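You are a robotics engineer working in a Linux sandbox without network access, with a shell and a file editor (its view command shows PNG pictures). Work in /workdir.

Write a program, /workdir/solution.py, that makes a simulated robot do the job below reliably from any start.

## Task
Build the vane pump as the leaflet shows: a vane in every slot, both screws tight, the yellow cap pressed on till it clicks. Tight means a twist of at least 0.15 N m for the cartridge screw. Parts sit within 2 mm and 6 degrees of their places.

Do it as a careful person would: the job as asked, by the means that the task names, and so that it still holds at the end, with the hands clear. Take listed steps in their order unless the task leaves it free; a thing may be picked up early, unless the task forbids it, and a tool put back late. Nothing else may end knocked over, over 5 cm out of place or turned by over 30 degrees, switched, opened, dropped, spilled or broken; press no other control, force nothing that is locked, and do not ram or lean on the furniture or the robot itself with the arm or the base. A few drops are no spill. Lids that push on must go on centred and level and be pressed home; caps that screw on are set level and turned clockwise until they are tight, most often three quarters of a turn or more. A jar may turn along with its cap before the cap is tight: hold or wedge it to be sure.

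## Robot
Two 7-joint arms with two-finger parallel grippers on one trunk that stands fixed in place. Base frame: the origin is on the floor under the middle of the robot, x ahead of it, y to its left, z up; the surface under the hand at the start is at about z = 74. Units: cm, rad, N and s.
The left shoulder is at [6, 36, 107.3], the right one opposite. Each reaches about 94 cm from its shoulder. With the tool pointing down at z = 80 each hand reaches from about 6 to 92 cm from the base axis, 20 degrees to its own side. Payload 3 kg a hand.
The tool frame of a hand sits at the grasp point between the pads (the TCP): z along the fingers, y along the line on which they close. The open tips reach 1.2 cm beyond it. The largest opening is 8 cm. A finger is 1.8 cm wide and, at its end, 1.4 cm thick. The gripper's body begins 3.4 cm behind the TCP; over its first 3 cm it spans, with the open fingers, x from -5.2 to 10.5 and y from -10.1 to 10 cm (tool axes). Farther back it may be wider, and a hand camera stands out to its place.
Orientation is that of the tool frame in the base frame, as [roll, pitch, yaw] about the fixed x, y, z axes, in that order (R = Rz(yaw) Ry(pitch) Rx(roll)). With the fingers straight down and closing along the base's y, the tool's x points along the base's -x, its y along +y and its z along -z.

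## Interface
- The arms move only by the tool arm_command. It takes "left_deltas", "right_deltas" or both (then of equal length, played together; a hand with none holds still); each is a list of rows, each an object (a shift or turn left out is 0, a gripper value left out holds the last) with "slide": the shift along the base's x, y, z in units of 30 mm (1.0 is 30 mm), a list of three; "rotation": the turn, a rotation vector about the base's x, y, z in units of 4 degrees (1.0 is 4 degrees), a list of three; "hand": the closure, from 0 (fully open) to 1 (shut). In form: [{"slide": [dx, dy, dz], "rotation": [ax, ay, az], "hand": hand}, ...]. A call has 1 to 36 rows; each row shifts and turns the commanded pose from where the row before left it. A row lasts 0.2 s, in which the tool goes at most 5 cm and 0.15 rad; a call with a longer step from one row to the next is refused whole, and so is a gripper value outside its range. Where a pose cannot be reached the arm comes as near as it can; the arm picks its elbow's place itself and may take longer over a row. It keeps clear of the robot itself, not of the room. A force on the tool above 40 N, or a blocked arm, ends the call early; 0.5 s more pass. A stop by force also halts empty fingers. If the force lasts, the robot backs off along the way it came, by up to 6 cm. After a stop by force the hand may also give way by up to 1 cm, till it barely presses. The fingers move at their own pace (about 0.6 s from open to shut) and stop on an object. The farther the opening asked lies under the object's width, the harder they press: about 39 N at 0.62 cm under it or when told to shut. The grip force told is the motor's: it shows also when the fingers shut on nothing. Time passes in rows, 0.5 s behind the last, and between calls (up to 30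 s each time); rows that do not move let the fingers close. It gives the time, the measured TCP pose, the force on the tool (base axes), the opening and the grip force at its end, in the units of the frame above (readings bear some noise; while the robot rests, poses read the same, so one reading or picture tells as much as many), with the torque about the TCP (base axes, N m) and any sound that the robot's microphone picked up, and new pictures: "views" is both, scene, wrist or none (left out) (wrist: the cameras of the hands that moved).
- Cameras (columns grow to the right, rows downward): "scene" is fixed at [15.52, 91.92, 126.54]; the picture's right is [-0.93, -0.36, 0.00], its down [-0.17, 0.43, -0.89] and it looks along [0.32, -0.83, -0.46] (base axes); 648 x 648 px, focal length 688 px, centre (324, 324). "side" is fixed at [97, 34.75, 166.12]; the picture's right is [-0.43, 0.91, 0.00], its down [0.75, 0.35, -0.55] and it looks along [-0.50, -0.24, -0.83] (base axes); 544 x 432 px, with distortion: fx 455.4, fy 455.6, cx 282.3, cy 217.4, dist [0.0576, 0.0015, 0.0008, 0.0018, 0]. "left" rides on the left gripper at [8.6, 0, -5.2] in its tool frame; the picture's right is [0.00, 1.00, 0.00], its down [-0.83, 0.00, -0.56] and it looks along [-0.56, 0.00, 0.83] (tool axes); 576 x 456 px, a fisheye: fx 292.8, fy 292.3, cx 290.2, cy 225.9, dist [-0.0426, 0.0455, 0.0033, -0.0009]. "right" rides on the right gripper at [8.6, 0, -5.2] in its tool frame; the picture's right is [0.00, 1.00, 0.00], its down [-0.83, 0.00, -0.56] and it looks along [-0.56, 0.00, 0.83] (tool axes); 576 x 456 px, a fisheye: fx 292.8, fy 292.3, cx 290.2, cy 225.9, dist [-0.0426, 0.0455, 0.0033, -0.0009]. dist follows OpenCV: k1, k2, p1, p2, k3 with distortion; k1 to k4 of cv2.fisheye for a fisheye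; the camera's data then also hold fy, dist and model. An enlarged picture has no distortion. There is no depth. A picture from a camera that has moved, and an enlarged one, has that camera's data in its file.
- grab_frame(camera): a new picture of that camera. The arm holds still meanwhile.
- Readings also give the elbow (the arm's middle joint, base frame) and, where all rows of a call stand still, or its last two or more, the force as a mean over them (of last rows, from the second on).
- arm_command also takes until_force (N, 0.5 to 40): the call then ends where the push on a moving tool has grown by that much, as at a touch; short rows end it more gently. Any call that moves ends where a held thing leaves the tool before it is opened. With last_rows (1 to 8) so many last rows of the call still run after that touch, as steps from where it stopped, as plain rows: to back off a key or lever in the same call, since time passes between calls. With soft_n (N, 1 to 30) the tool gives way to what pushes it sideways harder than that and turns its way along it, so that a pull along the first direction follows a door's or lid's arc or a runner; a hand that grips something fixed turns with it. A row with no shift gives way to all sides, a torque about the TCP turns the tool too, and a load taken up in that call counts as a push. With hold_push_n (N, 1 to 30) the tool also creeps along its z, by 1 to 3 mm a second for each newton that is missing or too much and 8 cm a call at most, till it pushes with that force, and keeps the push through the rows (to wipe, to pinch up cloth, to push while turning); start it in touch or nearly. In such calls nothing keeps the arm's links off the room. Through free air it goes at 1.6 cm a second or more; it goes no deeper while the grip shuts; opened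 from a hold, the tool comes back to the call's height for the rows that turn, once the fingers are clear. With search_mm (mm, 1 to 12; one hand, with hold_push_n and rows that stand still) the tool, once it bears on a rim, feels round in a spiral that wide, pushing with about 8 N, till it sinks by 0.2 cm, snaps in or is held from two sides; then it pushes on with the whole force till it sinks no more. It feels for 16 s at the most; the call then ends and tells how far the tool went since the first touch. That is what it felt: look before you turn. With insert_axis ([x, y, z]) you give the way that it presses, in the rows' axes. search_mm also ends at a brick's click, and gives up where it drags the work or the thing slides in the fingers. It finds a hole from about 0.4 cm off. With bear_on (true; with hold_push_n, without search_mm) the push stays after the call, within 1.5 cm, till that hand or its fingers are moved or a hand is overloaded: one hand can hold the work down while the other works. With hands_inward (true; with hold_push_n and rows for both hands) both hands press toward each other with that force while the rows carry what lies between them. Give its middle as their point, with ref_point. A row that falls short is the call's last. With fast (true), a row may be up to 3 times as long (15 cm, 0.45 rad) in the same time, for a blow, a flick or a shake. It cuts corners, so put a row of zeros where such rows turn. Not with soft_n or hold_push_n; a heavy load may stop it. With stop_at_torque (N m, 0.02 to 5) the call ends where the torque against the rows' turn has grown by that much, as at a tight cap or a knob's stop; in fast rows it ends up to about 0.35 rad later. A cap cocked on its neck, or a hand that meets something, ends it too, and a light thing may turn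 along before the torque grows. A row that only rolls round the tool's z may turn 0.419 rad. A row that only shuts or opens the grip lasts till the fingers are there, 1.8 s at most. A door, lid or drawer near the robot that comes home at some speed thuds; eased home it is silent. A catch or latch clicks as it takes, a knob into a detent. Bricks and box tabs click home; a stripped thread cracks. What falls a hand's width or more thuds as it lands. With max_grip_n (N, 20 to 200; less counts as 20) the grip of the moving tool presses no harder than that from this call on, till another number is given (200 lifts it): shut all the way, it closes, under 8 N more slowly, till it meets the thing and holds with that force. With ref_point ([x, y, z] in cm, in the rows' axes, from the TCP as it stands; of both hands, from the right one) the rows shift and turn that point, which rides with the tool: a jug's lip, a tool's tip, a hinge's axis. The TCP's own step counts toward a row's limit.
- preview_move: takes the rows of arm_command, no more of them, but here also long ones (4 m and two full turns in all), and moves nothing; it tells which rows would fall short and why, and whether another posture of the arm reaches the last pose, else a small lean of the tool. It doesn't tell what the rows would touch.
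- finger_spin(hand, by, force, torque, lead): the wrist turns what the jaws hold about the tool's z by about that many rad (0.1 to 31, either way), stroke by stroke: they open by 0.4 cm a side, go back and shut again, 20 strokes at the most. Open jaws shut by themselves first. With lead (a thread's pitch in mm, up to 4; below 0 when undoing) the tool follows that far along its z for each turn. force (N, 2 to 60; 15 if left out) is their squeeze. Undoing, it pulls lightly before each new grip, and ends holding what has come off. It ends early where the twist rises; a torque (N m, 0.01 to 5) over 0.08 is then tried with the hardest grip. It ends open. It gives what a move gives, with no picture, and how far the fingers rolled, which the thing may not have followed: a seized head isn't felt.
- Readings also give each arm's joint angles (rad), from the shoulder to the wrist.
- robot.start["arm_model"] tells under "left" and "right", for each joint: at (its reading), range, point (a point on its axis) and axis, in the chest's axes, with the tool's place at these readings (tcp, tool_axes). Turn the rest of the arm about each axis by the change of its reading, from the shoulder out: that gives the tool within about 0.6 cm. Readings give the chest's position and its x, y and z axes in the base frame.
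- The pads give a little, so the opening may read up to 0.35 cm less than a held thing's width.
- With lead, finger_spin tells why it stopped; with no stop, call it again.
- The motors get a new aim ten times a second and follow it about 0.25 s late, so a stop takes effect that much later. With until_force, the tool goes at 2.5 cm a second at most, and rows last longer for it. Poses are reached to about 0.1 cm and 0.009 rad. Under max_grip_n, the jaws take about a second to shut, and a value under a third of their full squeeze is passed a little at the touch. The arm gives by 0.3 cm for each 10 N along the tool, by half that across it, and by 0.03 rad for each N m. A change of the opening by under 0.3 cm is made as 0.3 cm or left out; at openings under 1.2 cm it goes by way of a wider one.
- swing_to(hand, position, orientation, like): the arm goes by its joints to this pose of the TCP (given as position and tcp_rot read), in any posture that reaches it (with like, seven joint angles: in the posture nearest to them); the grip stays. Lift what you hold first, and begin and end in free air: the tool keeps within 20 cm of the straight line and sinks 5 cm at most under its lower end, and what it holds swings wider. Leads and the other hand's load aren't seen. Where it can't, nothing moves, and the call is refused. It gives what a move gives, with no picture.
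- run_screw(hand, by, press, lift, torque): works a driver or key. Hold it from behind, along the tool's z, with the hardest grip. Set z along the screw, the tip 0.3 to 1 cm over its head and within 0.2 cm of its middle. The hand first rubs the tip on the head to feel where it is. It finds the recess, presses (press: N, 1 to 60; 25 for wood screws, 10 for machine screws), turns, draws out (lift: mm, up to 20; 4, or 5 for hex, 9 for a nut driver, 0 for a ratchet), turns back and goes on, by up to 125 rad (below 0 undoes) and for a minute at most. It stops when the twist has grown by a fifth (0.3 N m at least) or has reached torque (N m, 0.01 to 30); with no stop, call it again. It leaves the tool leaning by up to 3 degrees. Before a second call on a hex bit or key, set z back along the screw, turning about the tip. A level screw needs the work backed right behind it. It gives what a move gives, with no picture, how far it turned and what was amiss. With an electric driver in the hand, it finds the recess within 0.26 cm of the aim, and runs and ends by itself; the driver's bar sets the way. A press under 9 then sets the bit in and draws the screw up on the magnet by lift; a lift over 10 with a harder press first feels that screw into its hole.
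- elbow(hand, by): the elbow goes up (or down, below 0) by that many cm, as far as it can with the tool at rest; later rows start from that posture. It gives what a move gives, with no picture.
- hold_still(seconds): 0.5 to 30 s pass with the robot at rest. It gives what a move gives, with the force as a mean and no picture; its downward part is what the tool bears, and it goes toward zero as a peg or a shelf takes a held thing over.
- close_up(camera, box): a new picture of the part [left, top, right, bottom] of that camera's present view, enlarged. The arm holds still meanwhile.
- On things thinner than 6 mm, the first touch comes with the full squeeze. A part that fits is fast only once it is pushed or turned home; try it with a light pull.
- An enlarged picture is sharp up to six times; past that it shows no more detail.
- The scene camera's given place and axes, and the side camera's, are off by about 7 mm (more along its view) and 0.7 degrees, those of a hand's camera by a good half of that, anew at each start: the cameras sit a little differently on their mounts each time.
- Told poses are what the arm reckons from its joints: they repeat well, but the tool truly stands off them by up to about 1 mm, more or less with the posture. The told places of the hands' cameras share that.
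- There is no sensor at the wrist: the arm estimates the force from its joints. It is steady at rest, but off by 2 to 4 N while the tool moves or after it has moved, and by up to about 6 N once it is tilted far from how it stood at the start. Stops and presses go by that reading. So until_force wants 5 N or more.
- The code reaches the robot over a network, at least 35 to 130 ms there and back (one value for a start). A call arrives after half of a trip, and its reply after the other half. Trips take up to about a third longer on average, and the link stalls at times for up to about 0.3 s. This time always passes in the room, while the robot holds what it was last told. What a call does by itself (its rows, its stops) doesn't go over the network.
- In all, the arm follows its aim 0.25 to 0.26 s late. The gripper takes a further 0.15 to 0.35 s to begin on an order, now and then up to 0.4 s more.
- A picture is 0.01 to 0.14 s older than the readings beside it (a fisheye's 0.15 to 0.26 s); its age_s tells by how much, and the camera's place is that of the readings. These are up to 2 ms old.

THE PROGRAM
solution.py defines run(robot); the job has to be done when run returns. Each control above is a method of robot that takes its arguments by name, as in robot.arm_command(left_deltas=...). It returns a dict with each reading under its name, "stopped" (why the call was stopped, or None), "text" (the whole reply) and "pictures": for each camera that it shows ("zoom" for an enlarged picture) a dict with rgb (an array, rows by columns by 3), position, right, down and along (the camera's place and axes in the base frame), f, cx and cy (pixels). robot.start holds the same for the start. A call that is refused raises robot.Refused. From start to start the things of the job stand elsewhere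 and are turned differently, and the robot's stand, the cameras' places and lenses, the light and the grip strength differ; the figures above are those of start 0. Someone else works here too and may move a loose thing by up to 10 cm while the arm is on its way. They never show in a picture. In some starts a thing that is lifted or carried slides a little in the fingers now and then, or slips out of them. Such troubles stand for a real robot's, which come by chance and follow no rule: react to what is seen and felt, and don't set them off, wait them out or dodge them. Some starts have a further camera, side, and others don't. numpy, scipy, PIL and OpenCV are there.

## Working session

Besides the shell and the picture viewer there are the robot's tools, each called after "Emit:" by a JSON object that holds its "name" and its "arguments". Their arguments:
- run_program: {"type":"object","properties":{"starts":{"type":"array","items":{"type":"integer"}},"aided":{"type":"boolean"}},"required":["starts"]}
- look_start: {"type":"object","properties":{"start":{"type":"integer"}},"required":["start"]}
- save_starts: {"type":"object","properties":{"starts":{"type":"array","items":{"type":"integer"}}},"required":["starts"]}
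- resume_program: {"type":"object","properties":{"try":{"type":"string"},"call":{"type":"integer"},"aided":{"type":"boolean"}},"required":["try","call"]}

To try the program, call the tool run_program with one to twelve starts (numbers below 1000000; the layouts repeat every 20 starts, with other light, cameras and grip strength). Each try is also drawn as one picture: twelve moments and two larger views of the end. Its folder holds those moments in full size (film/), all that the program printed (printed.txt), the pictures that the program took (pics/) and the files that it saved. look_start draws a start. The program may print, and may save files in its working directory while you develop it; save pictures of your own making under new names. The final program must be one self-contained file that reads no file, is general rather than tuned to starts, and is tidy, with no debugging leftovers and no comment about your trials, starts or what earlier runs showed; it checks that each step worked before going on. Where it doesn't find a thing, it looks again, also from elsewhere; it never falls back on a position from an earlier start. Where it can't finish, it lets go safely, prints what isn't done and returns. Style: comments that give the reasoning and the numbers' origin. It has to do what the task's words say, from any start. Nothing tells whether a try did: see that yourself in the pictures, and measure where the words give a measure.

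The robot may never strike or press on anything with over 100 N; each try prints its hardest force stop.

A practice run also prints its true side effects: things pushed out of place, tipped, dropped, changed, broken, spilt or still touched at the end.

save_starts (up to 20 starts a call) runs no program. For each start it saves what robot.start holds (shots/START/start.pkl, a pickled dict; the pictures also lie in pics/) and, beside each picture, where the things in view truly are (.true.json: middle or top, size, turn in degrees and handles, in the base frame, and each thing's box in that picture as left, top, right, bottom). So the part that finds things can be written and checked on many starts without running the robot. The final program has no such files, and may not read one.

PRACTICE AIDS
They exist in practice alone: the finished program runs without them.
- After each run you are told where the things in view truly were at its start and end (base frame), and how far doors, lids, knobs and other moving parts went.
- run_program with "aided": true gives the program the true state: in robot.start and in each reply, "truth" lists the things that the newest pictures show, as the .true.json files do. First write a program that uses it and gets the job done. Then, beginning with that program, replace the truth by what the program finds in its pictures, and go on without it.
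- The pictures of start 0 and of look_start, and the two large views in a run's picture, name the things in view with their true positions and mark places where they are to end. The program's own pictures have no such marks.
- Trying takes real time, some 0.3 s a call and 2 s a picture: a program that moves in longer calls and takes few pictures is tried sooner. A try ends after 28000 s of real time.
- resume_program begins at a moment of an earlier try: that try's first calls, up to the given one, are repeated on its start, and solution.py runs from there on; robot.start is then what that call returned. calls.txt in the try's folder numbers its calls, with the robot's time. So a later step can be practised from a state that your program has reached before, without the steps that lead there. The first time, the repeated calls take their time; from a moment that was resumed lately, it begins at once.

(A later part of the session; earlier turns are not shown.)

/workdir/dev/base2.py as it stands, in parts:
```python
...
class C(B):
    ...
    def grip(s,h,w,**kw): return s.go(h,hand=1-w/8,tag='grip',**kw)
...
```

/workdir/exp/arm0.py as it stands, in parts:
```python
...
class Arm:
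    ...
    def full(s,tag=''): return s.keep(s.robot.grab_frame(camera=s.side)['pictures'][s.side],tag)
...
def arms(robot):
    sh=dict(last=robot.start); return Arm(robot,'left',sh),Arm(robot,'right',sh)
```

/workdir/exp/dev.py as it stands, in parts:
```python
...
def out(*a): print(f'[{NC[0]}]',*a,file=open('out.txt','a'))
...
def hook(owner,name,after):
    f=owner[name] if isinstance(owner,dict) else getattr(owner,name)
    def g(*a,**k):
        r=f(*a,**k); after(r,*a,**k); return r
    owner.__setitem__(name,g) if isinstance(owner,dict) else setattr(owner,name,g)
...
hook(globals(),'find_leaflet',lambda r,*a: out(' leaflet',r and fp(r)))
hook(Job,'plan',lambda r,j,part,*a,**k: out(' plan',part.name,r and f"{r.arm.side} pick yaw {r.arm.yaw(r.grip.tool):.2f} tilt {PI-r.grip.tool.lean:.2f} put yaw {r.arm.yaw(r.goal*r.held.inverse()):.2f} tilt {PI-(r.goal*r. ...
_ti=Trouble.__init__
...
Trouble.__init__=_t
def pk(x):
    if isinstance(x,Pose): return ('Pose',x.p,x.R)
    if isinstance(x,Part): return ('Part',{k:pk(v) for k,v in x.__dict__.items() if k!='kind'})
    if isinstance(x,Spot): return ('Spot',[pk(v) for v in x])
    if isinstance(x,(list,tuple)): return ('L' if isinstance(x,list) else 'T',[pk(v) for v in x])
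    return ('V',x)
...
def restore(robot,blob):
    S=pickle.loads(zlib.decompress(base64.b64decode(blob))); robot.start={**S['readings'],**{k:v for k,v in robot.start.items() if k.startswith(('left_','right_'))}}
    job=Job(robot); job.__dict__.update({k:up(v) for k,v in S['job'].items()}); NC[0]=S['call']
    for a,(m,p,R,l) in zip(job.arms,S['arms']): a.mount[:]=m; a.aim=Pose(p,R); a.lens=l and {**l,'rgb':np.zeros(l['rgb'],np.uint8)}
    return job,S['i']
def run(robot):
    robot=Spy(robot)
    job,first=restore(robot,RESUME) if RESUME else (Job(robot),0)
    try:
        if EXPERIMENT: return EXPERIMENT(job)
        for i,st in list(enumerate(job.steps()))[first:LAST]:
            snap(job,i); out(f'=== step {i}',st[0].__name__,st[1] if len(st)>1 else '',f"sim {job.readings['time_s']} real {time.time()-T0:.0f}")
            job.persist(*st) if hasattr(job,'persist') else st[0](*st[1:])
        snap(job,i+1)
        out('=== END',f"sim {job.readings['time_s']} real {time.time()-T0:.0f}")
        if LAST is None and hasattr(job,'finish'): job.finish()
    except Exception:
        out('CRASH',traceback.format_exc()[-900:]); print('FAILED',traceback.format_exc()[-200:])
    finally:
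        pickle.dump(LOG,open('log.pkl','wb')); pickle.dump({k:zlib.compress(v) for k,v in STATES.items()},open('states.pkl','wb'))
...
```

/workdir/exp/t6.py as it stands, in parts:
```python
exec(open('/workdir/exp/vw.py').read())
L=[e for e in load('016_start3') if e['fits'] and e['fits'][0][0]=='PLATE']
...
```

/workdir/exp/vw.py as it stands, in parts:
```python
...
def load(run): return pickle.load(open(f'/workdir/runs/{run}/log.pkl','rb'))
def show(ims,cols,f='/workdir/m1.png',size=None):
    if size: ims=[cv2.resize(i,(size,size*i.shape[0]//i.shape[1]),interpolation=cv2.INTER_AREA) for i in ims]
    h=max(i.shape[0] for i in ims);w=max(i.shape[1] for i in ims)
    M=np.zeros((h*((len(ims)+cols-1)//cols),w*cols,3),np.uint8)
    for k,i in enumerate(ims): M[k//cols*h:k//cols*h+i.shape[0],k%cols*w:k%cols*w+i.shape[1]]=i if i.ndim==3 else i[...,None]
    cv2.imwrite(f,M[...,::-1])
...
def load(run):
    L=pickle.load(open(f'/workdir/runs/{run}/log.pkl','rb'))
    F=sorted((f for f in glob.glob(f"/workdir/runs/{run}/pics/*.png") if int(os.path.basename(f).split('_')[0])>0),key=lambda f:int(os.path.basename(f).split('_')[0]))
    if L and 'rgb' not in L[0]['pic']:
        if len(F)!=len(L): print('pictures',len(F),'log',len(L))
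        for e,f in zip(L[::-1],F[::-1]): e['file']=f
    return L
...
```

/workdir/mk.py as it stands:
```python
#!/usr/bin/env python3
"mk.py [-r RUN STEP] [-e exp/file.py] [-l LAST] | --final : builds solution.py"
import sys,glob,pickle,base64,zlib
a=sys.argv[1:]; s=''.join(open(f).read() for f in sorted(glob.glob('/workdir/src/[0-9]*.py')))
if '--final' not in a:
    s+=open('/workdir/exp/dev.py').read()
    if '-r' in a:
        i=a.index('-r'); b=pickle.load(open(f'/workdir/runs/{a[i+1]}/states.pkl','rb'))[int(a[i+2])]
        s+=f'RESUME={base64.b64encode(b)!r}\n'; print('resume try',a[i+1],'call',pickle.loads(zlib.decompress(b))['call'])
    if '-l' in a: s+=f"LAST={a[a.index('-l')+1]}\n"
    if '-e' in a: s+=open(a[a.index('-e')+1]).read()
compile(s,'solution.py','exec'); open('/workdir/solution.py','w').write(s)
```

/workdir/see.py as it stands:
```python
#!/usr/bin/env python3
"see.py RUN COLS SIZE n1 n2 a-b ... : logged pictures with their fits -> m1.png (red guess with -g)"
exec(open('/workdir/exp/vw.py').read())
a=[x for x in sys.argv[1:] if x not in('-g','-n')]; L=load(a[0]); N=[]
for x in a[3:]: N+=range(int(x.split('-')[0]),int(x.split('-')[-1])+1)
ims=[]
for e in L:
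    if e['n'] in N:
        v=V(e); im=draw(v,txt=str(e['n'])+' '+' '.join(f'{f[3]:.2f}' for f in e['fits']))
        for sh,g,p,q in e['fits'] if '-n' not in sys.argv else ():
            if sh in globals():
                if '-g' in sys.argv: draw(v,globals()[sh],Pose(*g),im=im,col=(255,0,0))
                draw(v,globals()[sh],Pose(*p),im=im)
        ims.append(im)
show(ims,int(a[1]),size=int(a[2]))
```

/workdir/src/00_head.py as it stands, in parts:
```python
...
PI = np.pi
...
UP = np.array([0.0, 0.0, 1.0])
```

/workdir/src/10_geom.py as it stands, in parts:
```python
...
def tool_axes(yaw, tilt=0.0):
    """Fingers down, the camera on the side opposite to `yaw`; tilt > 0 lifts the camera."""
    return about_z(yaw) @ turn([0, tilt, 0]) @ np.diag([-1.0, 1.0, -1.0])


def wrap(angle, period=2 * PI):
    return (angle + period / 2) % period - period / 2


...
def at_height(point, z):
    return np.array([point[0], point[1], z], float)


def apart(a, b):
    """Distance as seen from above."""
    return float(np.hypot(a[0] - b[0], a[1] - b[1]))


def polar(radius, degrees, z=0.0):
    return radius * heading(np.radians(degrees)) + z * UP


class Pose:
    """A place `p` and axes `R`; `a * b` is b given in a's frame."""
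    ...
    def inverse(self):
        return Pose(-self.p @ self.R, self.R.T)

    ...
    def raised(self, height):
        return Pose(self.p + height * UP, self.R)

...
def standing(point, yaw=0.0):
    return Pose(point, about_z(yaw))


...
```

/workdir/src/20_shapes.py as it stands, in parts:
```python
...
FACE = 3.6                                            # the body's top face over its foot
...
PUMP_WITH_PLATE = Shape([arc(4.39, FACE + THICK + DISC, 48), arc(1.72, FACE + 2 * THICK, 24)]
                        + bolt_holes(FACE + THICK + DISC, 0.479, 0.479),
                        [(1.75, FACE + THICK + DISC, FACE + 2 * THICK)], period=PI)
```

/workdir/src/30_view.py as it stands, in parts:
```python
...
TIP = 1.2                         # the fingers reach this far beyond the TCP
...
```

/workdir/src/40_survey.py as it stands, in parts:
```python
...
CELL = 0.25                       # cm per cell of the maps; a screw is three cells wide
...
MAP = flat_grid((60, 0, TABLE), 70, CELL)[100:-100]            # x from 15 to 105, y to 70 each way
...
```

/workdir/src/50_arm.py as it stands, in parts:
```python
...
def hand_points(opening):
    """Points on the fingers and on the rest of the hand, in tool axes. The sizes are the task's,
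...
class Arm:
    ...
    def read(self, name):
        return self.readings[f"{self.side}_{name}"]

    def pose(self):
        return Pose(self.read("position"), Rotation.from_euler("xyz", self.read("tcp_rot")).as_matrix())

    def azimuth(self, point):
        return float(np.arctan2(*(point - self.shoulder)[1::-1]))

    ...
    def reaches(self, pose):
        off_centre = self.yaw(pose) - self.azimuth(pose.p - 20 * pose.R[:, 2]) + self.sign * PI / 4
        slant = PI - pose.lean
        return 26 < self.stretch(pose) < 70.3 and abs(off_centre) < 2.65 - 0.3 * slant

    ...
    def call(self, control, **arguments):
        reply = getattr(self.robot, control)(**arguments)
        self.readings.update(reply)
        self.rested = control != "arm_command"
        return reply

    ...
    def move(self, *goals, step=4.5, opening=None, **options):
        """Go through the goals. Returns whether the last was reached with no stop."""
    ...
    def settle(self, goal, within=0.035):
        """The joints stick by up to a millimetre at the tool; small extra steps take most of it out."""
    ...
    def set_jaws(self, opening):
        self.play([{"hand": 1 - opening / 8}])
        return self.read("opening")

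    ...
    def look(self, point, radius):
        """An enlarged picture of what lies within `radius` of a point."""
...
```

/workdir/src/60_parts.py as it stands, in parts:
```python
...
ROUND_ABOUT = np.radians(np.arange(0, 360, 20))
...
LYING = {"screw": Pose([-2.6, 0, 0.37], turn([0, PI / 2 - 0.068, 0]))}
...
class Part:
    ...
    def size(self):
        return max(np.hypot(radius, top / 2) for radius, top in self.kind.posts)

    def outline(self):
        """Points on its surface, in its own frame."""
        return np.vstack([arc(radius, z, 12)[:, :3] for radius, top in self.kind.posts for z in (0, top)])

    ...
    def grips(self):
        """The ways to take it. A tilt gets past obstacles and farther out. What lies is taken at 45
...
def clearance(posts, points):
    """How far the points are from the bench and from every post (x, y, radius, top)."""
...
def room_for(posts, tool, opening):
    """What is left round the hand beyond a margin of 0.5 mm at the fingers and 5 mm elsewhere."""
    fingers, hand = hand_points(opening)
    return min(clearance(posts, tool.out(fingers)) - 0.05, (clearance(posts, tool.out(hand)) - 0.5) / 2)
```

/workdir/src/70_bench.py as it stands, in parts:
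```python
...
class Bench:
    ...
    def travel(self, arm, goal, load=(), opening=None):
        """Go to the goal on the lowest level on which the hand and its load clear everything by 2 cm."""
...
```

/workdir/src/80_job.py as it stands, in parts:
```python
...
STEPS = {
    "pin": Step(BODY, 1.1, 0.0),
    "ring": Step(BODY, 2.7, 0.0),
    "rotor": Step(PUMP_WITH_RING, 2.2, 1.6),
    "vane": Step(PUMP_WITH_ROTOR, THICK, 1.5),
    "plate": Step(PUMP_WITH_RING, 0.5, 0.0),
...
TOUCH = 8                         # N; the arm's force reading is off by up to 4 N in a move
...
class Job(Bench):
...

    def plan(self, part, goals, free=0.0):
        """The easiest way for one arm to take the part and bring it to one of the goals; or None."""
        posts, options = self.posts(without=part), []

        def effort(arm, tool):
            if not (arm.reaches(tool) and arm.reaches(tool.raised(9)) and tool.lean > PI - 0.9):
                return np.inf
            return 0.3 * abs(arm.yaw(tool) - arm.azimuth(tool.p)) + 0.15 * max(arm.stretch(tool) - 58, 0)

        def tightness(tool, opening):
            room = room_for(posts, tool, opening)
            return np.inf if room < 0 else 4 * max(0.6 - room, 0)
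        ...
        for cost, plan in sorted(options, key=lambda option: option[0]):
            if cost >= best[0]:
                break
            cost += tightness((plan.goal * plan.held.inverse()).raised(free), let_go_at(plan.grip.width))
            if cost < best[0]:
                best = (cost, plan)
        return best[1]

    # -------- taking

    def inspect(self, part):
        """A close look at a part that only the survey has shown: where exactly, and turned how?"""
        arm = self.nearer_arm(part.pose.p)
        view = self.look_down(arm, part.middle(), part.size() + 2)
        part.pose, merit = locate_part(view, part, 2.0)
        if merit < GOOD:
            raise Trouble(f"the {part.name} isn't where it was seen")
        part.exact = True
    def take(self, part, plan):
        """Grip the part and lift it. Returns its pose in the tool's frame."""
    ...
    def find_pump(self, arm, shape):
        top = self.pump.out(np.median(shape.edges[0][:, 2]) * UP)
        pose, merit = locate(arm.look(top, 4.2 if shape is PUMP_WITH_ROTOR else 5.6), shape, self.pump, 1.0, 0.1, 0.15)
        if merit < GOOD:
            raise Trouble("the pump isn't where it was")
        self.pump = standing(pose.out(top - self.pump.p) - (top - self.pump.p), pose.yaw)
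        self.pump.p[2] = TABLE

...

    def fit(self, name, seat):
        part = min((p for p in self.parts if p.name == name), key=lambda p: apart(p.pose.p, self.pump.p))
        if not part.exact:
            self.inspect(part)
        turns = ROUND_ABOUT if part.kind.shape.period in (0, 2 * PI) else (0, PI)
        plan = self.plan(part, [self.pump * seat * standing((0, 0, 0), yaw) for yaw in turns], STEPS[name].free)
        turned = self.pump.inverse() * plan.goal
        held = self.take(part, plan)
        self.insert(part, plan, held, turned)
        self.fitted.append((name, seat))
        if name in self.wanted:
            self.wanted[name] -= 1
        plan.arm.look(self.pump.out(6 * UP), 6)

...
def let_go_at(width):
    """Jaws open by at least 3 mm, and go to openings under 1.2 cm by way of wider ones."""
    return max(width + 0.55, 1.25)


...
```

```bash
cd /workdir; cut -c1-230 runs/017*/out.txt | sed 's/stopped in row . (.* hand): the force on the tool changed by as.*//'
```

```text
[381] === step 15 fit plate sim 536.0 real 325
[382]    l arm_ n19  t=540.4 p=[ 23.88  56.01 111.01] e=[-0.12  0.01  0.01] r=[0 0 1] F=[0.7, -1.2, -2.4] Tz=0.07 o=1.22 g=0.1
[383]    r arm_ n16  t=544.3 p=[ 61.38 -13.67  84.47] e=[ 0.   -0.12 -0.12] r=[-8 -1 -6] F=[1.2, 0.6, -2.4] Tz=-0.08 o=1.22 g=0.1
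[385]  locate#385 PLATE [ 56.09 -15.64  74.  ] y69.7 l0.0 d=[-0.02  0.05  0.  ] q=0.90
[385]  plan plate right pick yaw -0.35 tilt 0.00 put yaw 1.21 tilt 0.00
[386]    r arm_ n8  t=548.3 p=[ 56.17 -15.8   82.62] e=[ 0.08 -0.16 -0.03] r=[ 1  1 -6] F=[0.5, 0.9, -1.8] Tz=-0.08 o=5.45 g=0.1
[388]  locate#388 PLATE [ 56.13 -15.62  74.  ] y69.7 l0.0 d=[0.04 0.01 0.  ] q=0.81
[389]    r arm_ n1  t=550.2 p=[ 56.18 -15.8   79.65] e=[ 0.05 -0.18  0.  ] r=[ 0  2 -6] F=[-0.3, 0.4, 1.0] Tz=-0.23 o=5.45 g=0.0
[390]    r arm_ n7 {'until_force': 8} t=552.1 p=[ 56.22 -15.78  76.08] e=[ 0.09 -0.16 -0.07] r=[ 0  2 -4] F=[1.9, 0.8, -1.0] Tz=0.0 o=5.45 g=0.0
[391]    r arm_ n1  t=552.9 p=[ 56.14 -15.62  76.18] e=[0.01 0.   0.03] r=[ 0  2 -4] F=[2.6, 0.2, -0.7] Tz=-0.09 o=5.45 g=0.1
[392]    r arm_ n1  t=554.7 p=[ 56.14 -15.64  76.17] e=[ 0.01 -0.02  0.02] r=[-1  2 -4] F=[2.4, -0.3, -0.8] Tz=-0.12 o=4.18 g=25.1
[393]    r arm_ n3  t=555.9 p=[ 56.1  -15.67  79.12] e=[-0.03 -0.05 -0.03] r=[ 0  4 -6] F=[1.9, 0.3, -5.6] Tz=-0.1 o=4.18 g=24.6
[394]    r arm_ n15  t=559.5 p=[39.96  6.18 86.72] e=[-0.05 -0.09  0.04] r=[ 0 -6  0] F=[0.1, 0.6, -5.4] Tz=-0.11 o=4.18 g=24.8
[396]  locate#396 PUMP_WITH_RING [38.22  1.68 73.99] y158.9 l0.8 d=[-0.03  0.1  -0.01] q=0.74
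[397]  held#397 PLATE d=[-0.02  0.01 -0.  ] r=[ 0.04 -0.1  -0.  ] q=0.85 
[398]    r arm_ n4  t=562.3 p=[38.17  1.57 86.68] e=[ 0.01 -0.06 -0.  ] r=[ 0 -6  2] F=[0.8, -0.1, -6.2] Tz=-0.25 o=4.18 g=25.0
[399]    r arm_ n8 {'until_force': 8} t=564.4 p=[38.2   1.52 82.9 ] e=[ 0.04 -0.11  0.02] r=[ 2 -6  2] F=[0.2, 1.1, -5.8] Tz=-0.14 o=4.18 g=25.2
[400]    r arm_ n1  t=565.2 p=[38.14  1.64 82.85] e=[-0.02  0.01 -0.03] r=[-8 -2 -7] F=[0.4, 1.1, -6.4] Tz=-0.16 o=4.18 g=24.6
[401]    r arm_ n1  t=565.9 p=[38.14  1.65 82.93] e=[-0.02  0.02  0.05] r=[5 2 1] F=[-0.4, 1.5, -6.4] Tz=-0.08 o=4.18 g=24.5
[402]    r arm_ n5 {'until_force': 8} t=567.5 p=[38.16  1.61 81.98] e=[-0.   -0.02  0.15] r=[ 4 -1  2] F=[-0.1, 0.1, -0.8] Tz=-0.17 o=4.18 g=25.0
[403]    r arm_ n1  t=568.8 p=[38.19  1.6  81.84] e=[ 0.03 -0.03  0.01] r=[ 4 -1  2] F=[0.2, 0.5, -0.5] Tz=0.01 o=4.67 g=0.1
[404]    r arm_ n4  t=570.2 p=[38.19  1.56 87.8 ] e=[ 0.03 -0.07 -0.03] r=[5 1 2] F=[0.7, -0.4, -1.1] Tz=-0.15 o=4.67 g=0.0
[406] === step 16 fit bush sim 571.2 real 376
[407]    r arm_ n7  t=573.2 p=[57.94 -2.64 84.42] e=[-0.01 -0.07 -0.07] r=[ 7 -1 -1] F=[1.1, -0.9, -0.8] Tz=-0.15 o=4.67 g=0.0
[409]  locate#409 BUSH [53.09 -5.57 74.  ] y90.5 l0.0 d=[-0.08  0.06  0.  ] q=0.92
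[409]  plan bush right pick yaw 0.71 tilt 0.00 put yaw 0.85 tilt 0.00
[410]    r arm_ n5  t=576.4 p=[53.16 -5.56 83.02] e=[0.07 0.01 0.02] r=[ 7 -3  4] F=[0.2, -0.9, -1.4] Tz=-0.07 o=3.68 g=0.0
[412]  locate#412 BUSH [53.19 -5.57 74.  ] y87.6 l0.0 d=[ 0.1 -0.   0. ] q=0.86
[413]    r arm_ n1  t=578.3 p=[53.14 -5.53 79.94] e=[-0.05  0.04 -0.06] r=[6 2 5] F=[0.8, -0.3, 0.1] Tz=-0.22 o=3.68 g=0.0
[414]    r arm_ n7 {'until_force': 8} t=580.3 p=[53.23 -5.58 76.51] e=[ 0.04 -0.01  0.01] r=[ 5 -1  6] F=[2.2, 1.2, -0.4] Tz=-0.18 o=3.68 g=0.0
[415]    r arm_ n1  t=581.4 p=[53.2  -5.57 76.5 ] e=[0.01 0.   0.  ] r=[ 5 -1  6] F=[1.9, 1.1, -0.5] Tz=-0.11 o=2.49 g=25.1
[416]    r arm_ n3  t=582.6 p=[53.18 -5.58 79.41] e=[-0.01 -0.01 -0.09] r=[4 1 6] F=[1.3, -1.8, -0.8] Tz=-0.12 o=2.49 g=25.5
[417]    r arm_ n7  t=584.5 p=[38.82  2.39 86.98] e=[-0.02 -0.   -0.03] r=[ 7  2 -2] F=[0.4, 0.3, -0.8] Tz=-0.2 o=2.49 g=24.9
[419]  locate#419 PUMP_WITH_PLATE [38.17  1.62 73.97] y158.9 l0.0 d=[ 0.01 -0.   -0.03] q=0.89
[420]  held#420 BUSH d=[ 0.11  0.03 -0.17] r=[-0.24  0.44  0.  ] q=0.95 
[421]    r arm_ n3  t=587.0 p=[38.19  1.62 86.92] e=[-0.   -0.01 -0.09] r=[2 1 5] F=[1.2, 0.8, -1.3] Tz=-0.06 o=2.49 g=25.0
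[422]    r arm_ n5 {'until_force': 8} t=588.6 p=[38.16  1.62 84.87] e=[-0.03 -0.01 -0.04] r=[1 3 7] F=[1.1, -0.1, -1.7] Tz=0.0 o=2.49 g=24.7
[423]    r arm_ n1  t=589.4 p=[38.21  1.7  84.86] e=[ 0.02  0.07 -0.05] r=[ 1  2 -2] F=[0.4, 0.4, -0.9] Tz=-0.13 o=2.49 g=24.9
[424]    r arm_ n1  t=590.1 p=[38.27  1.55 84.97] e=[ 0.08 -0.08  0.06] r=[ 1  2 -2] F=[0.7, 0.8, -1.7] Tz=-0.04 o=2.49 g=25.1
[425]    r arm_ n1  t=590.9 p=[38.19  1.71 84.94] e=[-0.    0.08  0.03] r=[ 3  3 -1] F=[1.1, 0.3, -1.2] Tz=-0.22 o=2.49 g=24.8
[426]    r arm_ n7 {'until_force': 8} t=592.8 p=[38.22  1.62 83.27] e=[ 0.03 -0.01  0.01] r=[ 1 -1 -4] F=[1.7, -2.6, -0.9] Tz=-0.17 o=2.49 g=25.1
[427]    r arm_ n1  t=594.0 p=[38.12  1.67 83.25] e=[-0.07  0.04 -0.01] r=[-1 -2  2] F=[-0.5, -0.9, -1.0] Tz=-0.14 o=3.1 g=0.0
[428]    r arm_ n4  t=595.3 p=[38.13  1.61 89.2 ] e=[-0.06 -0.02 -0.06] r=[ 0 -3  2] F=[0.1, 0.1, -1.7] Tz=-0.17 o=3.1 g=0.1
[430] === step 17 fit screw sim 596.4 real 415
[431]    r arm_ n6  t=598.3 p=[50.54 -9.36 83.94] e=[-0.07 -0.02 -0.08] r=[ 5 -5  3] F=[1.9, 0.7, -0.8] Tz=-0.1 o=3.1 g=0.1
[433]  locate#433 SCREW [ 46.   -14.59  74.37] y98.4 l86.1 d=[-0.18  0.01  0.  ] q=0.85
[433]  plan screw None
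[433] CRASH Traceback (most recent call last):
  File "solution.py", line 1302, in run
    job.persist(*st) if hasattr(job,'persist') else st[0](*st[1:])
    ~~~~~~~~~~~^^^^^
  File "solution.py", line 1197, in persist
    return step(*arguments)
  File "solution.py", line 1168, in fit
    turned = self.pump.inverse() * plan.goal
                                   ^^^^^^^^^
AttributeError: 'NoneType' object has no attribute 'goal'
```

```bash
cd /workdir && cat > exp/off.py <<'E'
import sys,pickle,zlib,base64,os
exec(open('/workdir/exp/vw.py').read())
_src=open('/workdir/exp/dev.py').read()
exec(_src[_src.index('def pk(x)'):_src.index('def run(robot)')]); NC=[0]
class R0: start={}
def state(run,i):
    b=pickle.load(open(f'/workdir/runs/{run}/states.pkl','rb'))[i]
    return restore(R0(),base64.b64encode(b))[0]
def plot(job,extra=(),f='/workdir/m1.png',S=8):
    im=np.full((70*S,130*S,3),255,np.uint8); u=lambda p:(int((65-p[1])*S),int((90-p[0])*S))
    for x,y,r,t in job.posts(): cv2.circle(im,u((x,y)),int(r*S),(120,120,120),1)
    for p in extra: cv2.circle(im,u(p),2,(0,0,255),-1)
    cv2.imwrite(f,im)
E
cat > exp/t7.py <<'E'
exec(open('/workdir/exp/off.py').read())
job=state('017_start3',17)
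for p in job.parts: print(p.name,p.pose.p,np.degrees(p.pose.yaw))
e=[e for e in load('017_start3') if e['n']==433][0]
part=min((p for p in job.parts if p.name=='screw'),key=lambda p:apart(p.pose.p,[46,-14.6])); part.pose=Pose(*e['fits'][0][2])
posts=job.posts(without=part)
for g in part.grips():
    f,h=hand_points(2.35)
    print(g.tool.p,g.cost,[a.reaches(g.tool) for a in job.arms],clearance(posts,g.tool.out(f)),clearance(posts,g.tool.out(h)))
held=g.tool.inverse()*part.pose; print(held.p,held.R)
for y in ROUND_ABOUT:
    t=job.pump*standing(polar(3.6,114,FACE),y)*held.inverse()
    print(t.p,round(PI-t.lean,2),[a.reaches(t) for a in job.arms],round(room_for(posts,t.raised(1.2),1.8),2))
plot(job,g.tool.out(h))
E
python3 exp/t7.py
```

```text
cap [58.811  6.115 74.   ] 95.64166185479635
screw [ 38.586 -26.593  74.37 ] 61.12529198337056
screw [ 46.177 -14.604  74.37 ] 100.56775678068311
pictures 12 log 11
[ 45.358 -10.247  75.3  ] 0.0 [np.False_, np.True_] 0.09999999999999432 3.0
[ 45.358 -10.247  75.3  ] 0.0 [np.True_, np.False_] 0.09999999999999432 -0.48185600740384427
[ 45.344 -10.148  75.512] 0.3 [np.False_, np.True_] 0.09999999999999432 1.9194518364479904
[ 45.373 -10.347  75.512] 0.3 [np.True_, np.False_] 0.09999999999999432 1.4903423505799935
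[45.304 -9.882 75.592] 0.75 [np.False_, np.True_] 0.09999999999999432 -0.4600814557406816
[2.649 0.    4.138] [[-0.73   0.    -0.684]
 [ 0.     1.     0.   ]
 [ 0.684  0.    -0.73 ]]
[39.185 -2.301 82.431] 0.75 [np.True_, np.True_] 0.4
[39.244 -1.996 82.431] 0.75 [np.True_, np.True_] 0.09
[39.196 -1.689 82.431] 0.75 [np.True_, np.True_] -0.16
[39.046 -1.416 82.431] 0.75 [np.True_, np.True_] 0.09
[38.812 -1.212 82.431] 0.75 [np.True_, np.False_] 0.22
[38.522 -1.1   82.431] 0.75 [np.True_, np.False_] 0.12
[38.211 -1.094 82.431] 0.75 [np.True_, np.False_] 0.12
[37.917 -1.194 82.431] 0.75 [np.True_, np.False_] 0.12
[37.675 -1.39  82.431] 0.75 [np.True_, np.False_] 0.09
[37.514 -1.656 82.431] 0.75 [np.True_, np.True_] -0.12
[37.454 -1.961 82.431] 0.75 [np.True_, np.True_] 0.03
[37.502 -2.268 82.431] 0.75 [np.True_, np.True_] 0.23
[37.652 -2.54  82.431] 0.75 [np.False_, np.True_] 0.71
[37.887 -2.745 82.431] 0.75 [np.False_, np.True_] 1.01
[38.177 -2.857 82.431] 0.75 [np.False_, np.True_] 1.25
[38.488 -2.863 82.431] 0.75 [np.False_, np.True_] 1.25
[38.782 -2.762 82.431] 0.75 [np.False_, np.True_] 1.13
[39.024 -2.567 82.431] 0.75 [np.True_, np.True_] 0.74
```

```bash
cd /workdir && python3 - <<'E'
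p='src/80_job.py'; s=open(p).read()
s=s.replace('''    # -------- taking
''','''    def plan_relay(self, part, goals, free):
        """A way to lay the part on a bare spot from which it can be brought to a goal; or None."""
        room = cv2.distanceTransform(self.bare.astype(np.uint8), cv2.DIST_L2, 3) * CELL
        places, posts = MAP[::12, ::12][room[::12, ::12] > part.size() + 1.5], self.posts(without=part)
        gaps = (np.hypot(places[:, :1] - posts[:, 0], places[:, 1:2] - posts[:, 1]) - posts[:, 2]).min(axis=1)
        merit = np.minimum(gaps, 9) - 0.15 * np.linalg.norm(places - self.pump.p, axis=1)
        for place in places[np.argsort(-merit)[:60]]:
            for yaw in np.radians([0, 45, -45, 90, -90, 135, -135, 180]):
                pose = standing(place, yaw) * (LYING[part.name] if part.lying else Pose())
                there = self.plan(part, goals, free, pose)
                plan = there and self.plan(part, [pose])
                if plan:
                    return plan
        return None

    # -------- taking
''')
s=s.replace('''    def plan(self, part, goals, free=0.0):
        """The easiest way for one arm to take the part and bring it to one of the goals; or None."""
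        posts, options = self.posts(without=part), []
''','''    def plan(self, part, goals, free=0.0, start=None):
        """The easiest way for one arm to take the part (as if it were at `start`) to one of the
        goals, or to within `free` above it. None if there is no way."""
        posts, options = self.posts(without=part), []
        part = part if start is None else Part(part.name, start)
''')
s=s.replace('''        plan = self.plan(part, [self.pump * seat * standing((0, 0, 0), yaw) for yaw in turns], STEPS[name].free)
''','''        goals = [self.pump * seat * standing((0, 0, 0), yaw) for yaw in turns]
        plan = self.plan(part, goals, STEPS[name].free)
        if plan is None:
            plan = self.plan_relay(part, goals, STEPS[name].free)
            self.put_down(part, plan, self.take(part, plan))
            self.inspect(part)
            plan = self.plan(part, goals, STEPS[name].free)
''')
s=s.replace('''    def fit(self, name, seat):''','''    def put_down(self, part, plan, held):
        arm, tool = plan.arm, plan.goal * held.inverse()
        self.travel(arm, tool.raised(4), held.out(part.outline()))
        arm.move(tool.raised(-0.1), step=0.4, until_force=TOUCH)
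        arm.set_jaws(let_go_at(plan.grip.width))
        part.pose, part.home = plan.goal, None
        self.parts.append(part)
        arm.move(arm.aim.raised(6), step=1.5)

    def fit(self, name, seat):''')
open(p,'w').write(s)
p='exp/dev.py'; s=open(p).read()
s=s.replace("hook(Job,'plan',lambda r,j,part,*a,**k: out(","hook(Job,'plan',lambda r,j,part,*a,**k: len(a)<3 and out(")
open(p,'w').write(s)
E
cat >> exp/t7.py <<'E'
t=time.time(); goals=[job.pump*standing(polar(3.6,114,FACE),y) for y in ROUND_ABOUT]
pl=job.plan_relay(part,goals,1.2); print(time.time()-t,pl.arm.side,pl.goal.p,pl.goal.yaw,pl.grip.cost)
E
python3 exp/t7.py | tail -1; ./mk.py -r 017_start3 17
```

```text
0.0747373104095459 left [29.6  -7.   74.37] 3.141592653589793 0.3
resume try 017_start3 call 430
```

Emit:
{"name": "resume_program", "arguments": {"try": "017_start3", "call": 430}}

```text
start 3: the program ran to its end; ended at 685 s after 48 calls; force stops 0; side effects: none; picture: runs/018_start3/film.png
truly, at the start (base frame, cm): vane pump body middle [38.1, 1.6, 77.9], turned -20.0 degrees; locating pin middle [32.0, -18.4, 76.5], turned -90.0 degrees; locating pin middle [32.0, -22.8, 76.5], turned -90.0 degrees; cam ring middle [58.5, -33.7, 75.1], turned -153.0 degrees; slotted rotor middle [54.0, 15.0, 75.1], turned -4.0 degrees; vane middle [33.0, 17.6, 75.6], turned -90.0 degrees; vane middle [33.0, 21.8, 75.6], turned -90.0 degrees; vane middle [33.0, 26.0, 75.6], turned -90.0 degrees; vane middle [33.0, 30.2, 75.6], turned -90.0 degrees; vane middle [33.0, 34.4, 75.6], turned -90.0 degrees; vane middle [42.0, 17.6, 75.6], turned -90.0 degrees; vane middle [42.0, 21.8, 75.6], turned -90.0 degrees; vane middle [42.0, 26.0, 75.6], turned -90.0 degrees; vane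 middle [42.0, 30.2, 75.6], turned -90.0 degrees; vane middle [42.0, 34.4, 75.6], turned -90.0 degrees; pressure plate middle [56.1, -15.6, 75.1], turned -110.0 degrees
truly, at the end (base frame, cm): vane pump body middle [38.2, 1.6, 77.9], turned -20.0 degrees; locating pin middle [35.7, -1.0, 78.4], turned -122.0 degrees; locating pin middle [40.7, 4.2, 78.4], turned -36.0 degrees; cam ring middle [38.2, 1.6, 78.7], turned -21.0 degrees; slotted rotor middle [38.2, 1.6, 78.7], turned -21.0 degrees; vane middle [36.1, 1.0, 78.7], turned -165.0 degrees; vane middle [38.1, -0.5, 78.7], turned -93.0 degrees; vane middle [40.2, 2.1, 78.7], turned -165.0 degrees; vane middle [38.3, 3.6, 78.7], turned -93.0 degrees; vane middle [36.2, 2.3, 78.7], turned -21.0 degrees; vane middle [36.9, -0.1, 78.7], turned -128.0 degrees; vane middle [40.2, 0.8, 78.7], turned -21.0 degrees; vane middle [39.5, 3.2, 78.7], turned -129.0 degrees; vane middle [37.1, 3.3, 78.7], turned -57.0 degrees; pressure plate middle [38.2, 1.6, 80.9], turned -21.0 degrees; flanged bush middle [38.2, 1.6, 81.3], turned 39.0 degrees
FAILED                    ~~~~~~~~~^^^^^^^^^^^^
  File "solution.py", line 1111, in take
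    arm, kind = plan.arm, part.kind
                ^^^^^^^^
AttributeError: 'NoneType' object has no attribute 'arm'
```

```bash
cd /workdir; cat > lg.sh <<'E'
#!/bin/bash
cat runs/$1*/out.txt | sed -E 's/stopped in row ([0-9]+) \((left|right) hand\): the force on the tool changed by as.*/touch \1/; s/stopped in row [0-9]+ \((left|right) hand\): //; s/; the commanded pose is now the measured one//; s/ +/ /g; s/arm_ //; s/.until_force.: /uf/' | awk -v a=${2:-0} -v b=${3:-99999} '{n=substr($1,2)+0; if(n>=a&&n<=b||$1!~/^\[/)print}' | cut -c1-${4:-260}
E
chmod +x lg.sh; ./lg.sh 018
```

```text
[430] === step 17 fit screw sim 596.4 real 79
[431] r n6 t=598.3 p=[50.56 -9.29 83.99] e=[-0.05 0.05 -0.03] r=[-3 -5 2] F=[2.3, 0.6, -0.8] Tz=-0.11 o=3.1 g=0.1
[433] locate#433 SCREW [ 45.99 -14.59 74.37] y98.5 l86.1 d=[-0.18 0.01 0. ] q=0.85
[433] plan screw None
[433] plan screw None
[433] plan screw None
[433] plan screw None
[433] plan screw left pick yaw -1.42 tilt 0.30 put yaw 0.00 tilt 0.30
[434] r n18 t=604.3 p=[ 23.91 -55.94 110.96] e=[-0.09 0.06 -0.04] r=[-2 -9 3] F=[-0.1, 0.2, -1.8] Tz=-0.09 o=3.1 g=0.1
[435] l n19 t=609.5 p=[ 45.37 -10.28 81.88] e=[ 0.01 0.07 -0.13] r=[ 2 -1 2] F=[0.3, 1.8, -1.0] Tz=0.19 o=2.32 g=0.1
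[437] locate#437 SCREW [ 46.13 -14.59 74.37] y99.6 l86.1 d=[0.13 0.01 0. ] q=0.87
[438] l n1 t=611.4 p=[ 45.46 -10.33 78.99] e=[ 0.04 0.03 -0.02] r=[ 1 -3 -1] F=[0.2, -1.8, -1.0] Tz=0.2 o=2.32 g=0.0
[439] l n7 {uf8} t=613.3 p=[ 45.49 -10.3 75.5 ] e=[ 0.07 0.06 -0.01] r=[ 1 -3 -1] F=[0.9, 0.1, -0.8] Tz=0.14 o=2.35 g=0.1
[440] l n1 t=614.1 p=[ 45.47 -10.38 75.51] e=[ 0.05 -0.02 -0. ] r=[ 1 -3 -1] F=[0.5, 0.7, 0.0] Tz=0.06 o=2.32 g=0.0
[441] l n1 t=615.2 p=[ 45.4 -10.34 75.51] e=[-0.02 0.02 -0. ] r=[2 6 1] F=[0.2, 0.8, -0.2] Tz=0.07 o=1.22 g=25.1
[442] l n3 t=616.4 p=[ 45.42 -10.38 78.45] e=[ 0. -0.02 -0.06] r=[2 6 1] F=[-0.1, 0.5, -2.0] Tz=-0.09 o=1.22 g=25.4
[443] l n14 t=619.8 p=[25.46 -6.91 79.46] e=[ 0.12 0.09 -0.05] r=[-5 0 -5] F=[0.5, -0.9, -2.4] Tz=0.07 o=1.22 g=24.7
[444] l n11 {uf8} t=622.5 p=[25.38 -6.94 75.48] e=[0.04 0.06 0.07] r=[-4 0 2] F=[2.0, -1.3, 0.5] Tz=0.19 o=1.22 g=24.5
[445] l n1 t=624.0 p=[25.4 -6.95 75.48] e=[0.06 0.05 0.07] r=[-5 0 2] F=[2.3, -0.6, 1.6] Tz=0.19 o=1.8 g=0.1
[446] l n4 t=625.3 p=[25.45 -6.88 81.43] e=[0.11 0.12 0.02] r=[-4 -2 2] F=[0.2, -0.9, -1.4] Tz=-0.06 o=1.83 g=0.1
[447] l n22 t=630.3 p=[ 24.04 56.1 111.01] e=[0.04 0.1 0.01] r=[-5 0 -5] F=[0.8, -0.5, 0.0] Tz=-0.01 o=1.83 g=0.0
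[448] r n16 t=634.0 p=[30.42 -2.35 83.92] e=[-0.14 0.07 -0.1 ] r=[ 4 -3 2] F=[1.0, 0.4, -0.3] Tz=-0.13 o=3.1 g=0.0
[450] locate#450 SCREW [29.7 -6.87 74.37] y-180.0 l86.1 d=[0.1 0.13 0. ] q=0.74
[450] plan screw left pick yaw -3.14 tilt 0.75 put yaw -3.86 tilt 0.75
[451] r n18 t=639.9 p=[ 23.88 -55.98 110.96] e=[-0.12 0.02 -0.04] r=[4 0 1] F=[-0.2, 1.3, -0.6] Tz=-0.2 o=3.1 g=0.0
[452] l n30 t=647.0 p=[24.87 -6.93 82.12] e=[-0.07 -0.06 0.03] r=[ 1 1 -3] F=[-1.4, 1.7, -0.3] Tz=-0.08 o=2.32 g=0.0
[454] locate#454 SCREW [29.82 -6.95 74.37] y180.0 l86.1 d=[ 0.12 -0.07 0. ] q=0.71
[455] l n1 t=648.9 p=[25.01 -6.95 79.15] e=[-0.05 -0.01 0.06] r=[ 1 0 -1] F=[-0.3, 3.8, -1.4] Tz=-0.13 o=2.32 g=0.1
[456] l n7 {uf8} t=650.8 p=[25.02 -7.02 75.67] e=[-0.04 -0.08 0.08] r=[ 0 0 -2] F=[-1.7, 0.9, 0.0] Tz=0.16 o=2.32 g=0.0
[457] l n1 t=651.6 p=[25.06 -6.92 75.55] e=[-0. 0.02 -0.04] r=[ 1 1 -1] F=[-1.5, 0.9, -0.3] Tz=0.13 o=2.32 g=0.0
[458] l n1 t=652.7 p=[25.06 -6.92 75.55] e=[-0. 0.02 -0.04] r=[ 1 1 -1] F=[-1.5, 0.9, -0.3] Tz=0.15 o=1.19 g=24.8
[459] l n3 t=653.9 p=[25.05 -6.9 78.56] e=[-0.01 0.04 -0.03] r=[ 1 1 -1] F=[-2.4, 1.7, -1.9] Tz=-0.11 o=1.19 g=24.9
[460] l n11 t=656.7 p=[36.23 -0.12 89.32] e=[-0.02 0.02 -0.01] r=[ 1 -4 -4] F=[-1.4, -0.9, -2.1] Tz=0.05 o=1.19 g=24.9
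[462] locate#462 PUMP_WITH_PLATE [38.17 1.58 73.92] y159.4 l0.1 d=[-0. -0.04 -0.08] q=0.86
[463] held#463 SCREW d=[-0.94 0.03 0.65] r=[-0.24 -6.3 0.09] q=0.95 
[464] l n8 t=660.3 p=[38.99 -2.45 89.37] e=[-0.04 0.1 0.04] r=[ 0 1 -6] F=[0.4, -0.3, -1.9] Tz=-0.15 o=1.19 g=24.8
[465] l n7 {uf8} t=662.2 p=[39. -2.58 85.81] e=[-0.03 -0.03 -0.02] r=[ 1 0 -7] F=[1.2, 0.2, -2.2] Tz=0.11 o=1.19 g=24.5
[466] l n1 t=663.0 p=[39.05 -2.49 85.92] e=[0.02 0.06 0.09] r=[0 1 2] F=[1.7, 0.2, -2.1] Tz=0.05 o=1.19 g=24.7
[467] l n1 t=663.7 p=[38.98 -2.57 85.79] e=[-0.05 -0.02 -0.04] r=[0 1 2] F=[1.4, 0.0, -1.6] Tz=0.07 o=1.19 g=24.9
[468] l n1 t=664.5 p=[39.07 -2.62 85.83] e=[ 0.04 -0.07 0. ] r=[1 2 2] F=[1.1, 0.2, -1.7] Tz=0.01 o=1.19 g=25.3
[469] l n15 {uf8} t=668.0 p=[39.09 -2.55 82.23] e=[ 0.06 0. -0.05] r=[0 0 2] F=[1.2, 0.2, -2.8] Tz=0.19 o=1.19 g=25.1
[470] l n1 t=669.0 p=[39.09 -2.54 82.23] e=[ 0.06 0.01 -0.05] r=[ 0 0 -1] F=[0.8, 0.9, -1.6] Tz=0.14 o=1.8 g=0.0
[471] l n4 t=670.4 p=[39.06 -2.55 88.19] e=[ 0.03 0. -0.09] r=[ 0 0 -3] F=[0.1, -2.0, -2.1] Tz=-0.2 o=1.8 g=0.0
[473] === step 18 fit screw sim 671.4 real 169
[474] l n36 t=679.2 p=[ 25.22 50.54 111.01] e=[ 1.22 -5.46 0.01] r=[ 22 -62 -406] F=[0.0, -0.1, -3.1] Tz=0.02 o=1.8 g=0.1
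[475] l n3 t=680.4 p=[ 23.8 55.82 110.98] e=[-0.2 -0.18 -0.02] r=[-3 -6 -1] F=[0.1, -1.5, -0.7] Tz=0.03 o=1.8 g=0.0
[476] r n13 t=683.7 p=[ 45. -22.66 83.94] e=[-0.12 0. -0.08] r=[ 1 -3 0] F=[0.7, -0.9, -1.2] Tz=-0.14 o=3.1 g=0.0
[478] locate#478 SCREW [ 41.25 -21.81 74.37] y-119.6 l86.1 d=[2.66 4.78 0. ] q=0.82
[478] plan screw None
[478] plan screw None
[478] plan screw None
[478] plan screw None
[478] plan screw None
[478] plan screw None
[478] plan screw None
[478] plan screw None
[478] plan screw None
[478] plan screw None
[478] plan screw None
[478] plan screw None
[478] plan screw None
[478] plan screw None
[478] plan screw None
[478] plan screw None
[478] plan screw None
[478] plan screw None
[478] plan screw None
[478] plan screw None
[478] plan screw None
[478] plan screw None
[478] plan screw None
[478] plan screw None
[478] plan screw None
[478] plan screw None
[478] plan screw None
[478] plan screw None
[478] plan screw None
[478] plan screw None
[478] plan screw None
[478] plan screw None
[478] plan screw None
[478] plan screw None
[478] plan screw None
[478] plan screw None
[478] plan screw None
[478] plan screw None
[478] plan screw None
[478] plan screw None
[478] plan screw None
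[478] plan screw None
[478] plan screw None
[478] plan screw None
[478] plan screw None
[478] plan screw None
[478] plan screw None
[478] plan screw None
[478] plan screw None
[478] plan screw None
[478] plan screw None
[478] plan screw None
[478] plan screw None
[478] plan screw None
[478] plan screw None
[478] plan screw None
[478] plan screw None
[478] plan screw None
[478] plan screw None
[478] plan screw None
[478] plan screw None
[478] plan screw None
[478] plan screw None
[478] plan screw None
[478] plan screw None
[478] plan screw None
[478] plan screw None
[478] plan screw None
[478] plan screw None
[478] plan screw None
[478] plan screw None
[478] plan screw None
[478] plan screw None
[478] plan screw None
[478] plan screw None
[478] plan screw None
[478] plan screw None
[478] plan screw None
[478] plan screw None
[478] plan screw None
[478] plan screw None
[478] plan screw None
[478] plan screw None
[478] plan screw None
[478] plan screw None
[478] plan screw None
[478] plan screw None
[478] plan screw None
[478] plan screw None
[478] plan screw None
[478] plan screw None
[478] plan screw None
[478] plan screw None
[478] plan screw None
[478] plan screw None
[478] plan screw None
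[478] plan screw None
[478] plan screw None
[478] plan screw None
[478] plan screw None
[478] plan screw None
[478] plan screw None
[478] plan screw None
[478] plan screw None
[478] plan screw None
[478] plan screw None
[478] plan screw None
[478] plan screw None
[478] plan screw None
[478] plan screw None
[478] plan screw None
[478] plan screw None
[478] plan screw None
[478] plan screw None
[478] plan screw None
[478] plan screw None
[478] plan screw None
[478] plan screw None
[478] plan screw None
[478] plan screw None
[478] plan screw None
[478] plan screw None
[478] plan screw None
[478] plan screw None
[478] plan screw None
[478] plan screw None
[478] plan screw None
[478] plan screw None
[478] plan screw None
[478] plan screw None
[478] plan screw None
[478] plan screw None
[478] plan screw None
[478] plan screw None
[478] plan screw None
[478] plan screw None
[478] plan screw None
[478] plan screw None
[478] plan screw None
[478] plan screw None
[478] plan screw None
[478] plan screw None
[478] plan screw None
[478] plan screw None
[478] plan screw None
[478] plan screw None
[478] plan screw None
[478] plan screw None
[478] plan screw None
[478] plan screw None
[478] plan screw None
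[478] plan screw None
[478] plan screw None
[478] plan screw None
[478] plan screw None
[478] plan screw None
[478] plan screw None
[478] plan screw None
[478] plan screw None
[478] plan screw None
[478] plan screw None
[478] plan screw None
[478] plan screw None
[478] plan screw None
[478] plan screw None
[478] plan screw None
[478] plan screw None
[478] plan screw None
[478] plan screw None
[478] plan screw None
[478] plan screw None
[478] plan screw None
[478] plan screw None
[478] plan screw None
[478] plan screw None
[478] plan screw None
[478] plan screw None
[478] plan screw None
[478] plan screw None
[478] plan screw None
[478] plan screw None
[478] plan screw None
[478] plan screw None
[478] plan screw None
[478] plan screw None
[478] plan screw None
[478] plan screw None
[478] plan screw None
[478] plan screw None
[478] plan screw None
[478] plan screw None
[478] plan screw None
[478] plan screw None
[478] plan screw None
[478] plan screw None
[478] plan screw None
[478] plan screw None
[478] plan screw None
[478] plan screw None
[478] plan screw None
[478] plan screw None
[478] plan screw None
[478] plan screw None
[478] plan screw None
[478] plan screw None
[478] plan screw None
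[478] plan screw None
[478] plan screw None
[478] CRASH Traceback (most recent call last):
 File "solution.py", line 1334, in run
 job.persist(*st) if hasattr(job,'persist') else st[0](*st[1:])
 ~~~~~~~~~~~^^^^^
 File "solution.py", line 1229, in persist
 return step(*arguments)
 File "solution.py", line 1197, in fit
 self.put_down(part, plan, self.take(part, plan))
 ~~~~~~~~~^^^^^^^^^^^^
 File "solution.py", line 1111, in take
 arm, kind = plan.arm, part.kind
 ^^^^^^^^
AttributeError: 'NoneType' object has no attribute 'arm'
```

```bash
cd /workdir && sed -i 's/| cut -c1-${4:-260}/| uniq | cut -c1-${4:-260}/' lg.sh; ./see.py 018_start3 3 480 454 462 463 473 478 -g
```

```text
pictures 9 log 8
```

View /workdir/m1.png

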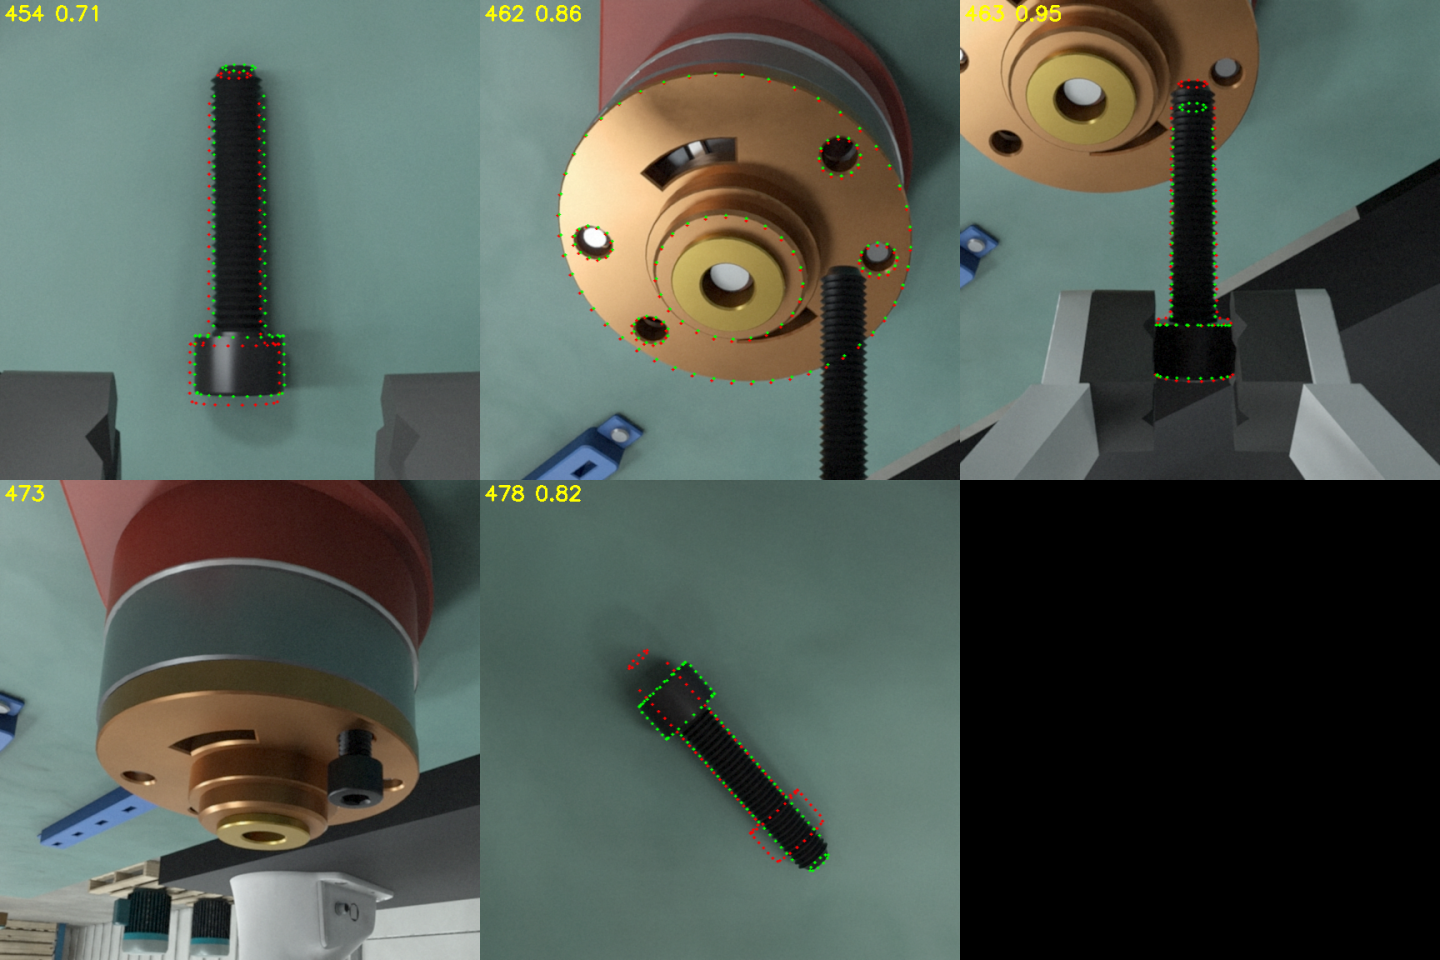

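```bash
cd /workdir && cat > exp/x1.py <<'E'
def EXPERIMENT(job):
    arm=job.arms[1]; a=114
    P=job.pump.out(polar(3.6,a,0)); rad=job.pump.yaw+np.radians(a)
    yaw=min((rad,rad+PI),key=lambda y:abs(arm.yaw(Pose(P+8*UP,tool_axes(y)))-arm.azimuth(P)))
    T=lambda z,d=0: Pose(at_height(P,z),tool_axes(yaw+d))
    job.travel(arm,T(88),opening=2.1); job.find_pump(arm,PUMP_WITH_PLATE); P=job.pump.out(polar(3.6,a,0))
    arm.set_jaws(0); arm.move(T(84.5)); arm.move(T(82.5),step=.3,until_force=6); top=arm.pose().p[2]-TIP; out('top',top)
    arm.move(T(top+2)); arm.set_jaws(2.1); arm.move(T(top+.6),step=.5,until_force=8); arm.settle(T(top+.6))
    arm.look(at_height(P,top),2)
    for by in (.5,.9,.9,3):
        r=arm.call('finger_spin',hand=arm.side,by=by,lead=1.25); out(r['text'].split('chest')[0][-60:] if 0 else '', 'yaw',wrap(arm.yaw(arm.pose())-yaw))
        arm.look(at_height(P,top),2)
        arm.aim=arm.pose()
E
./mk.py -r 018_start3 18 -e exp/x1.py
```

```text
resume try 018_start3 call 473
```

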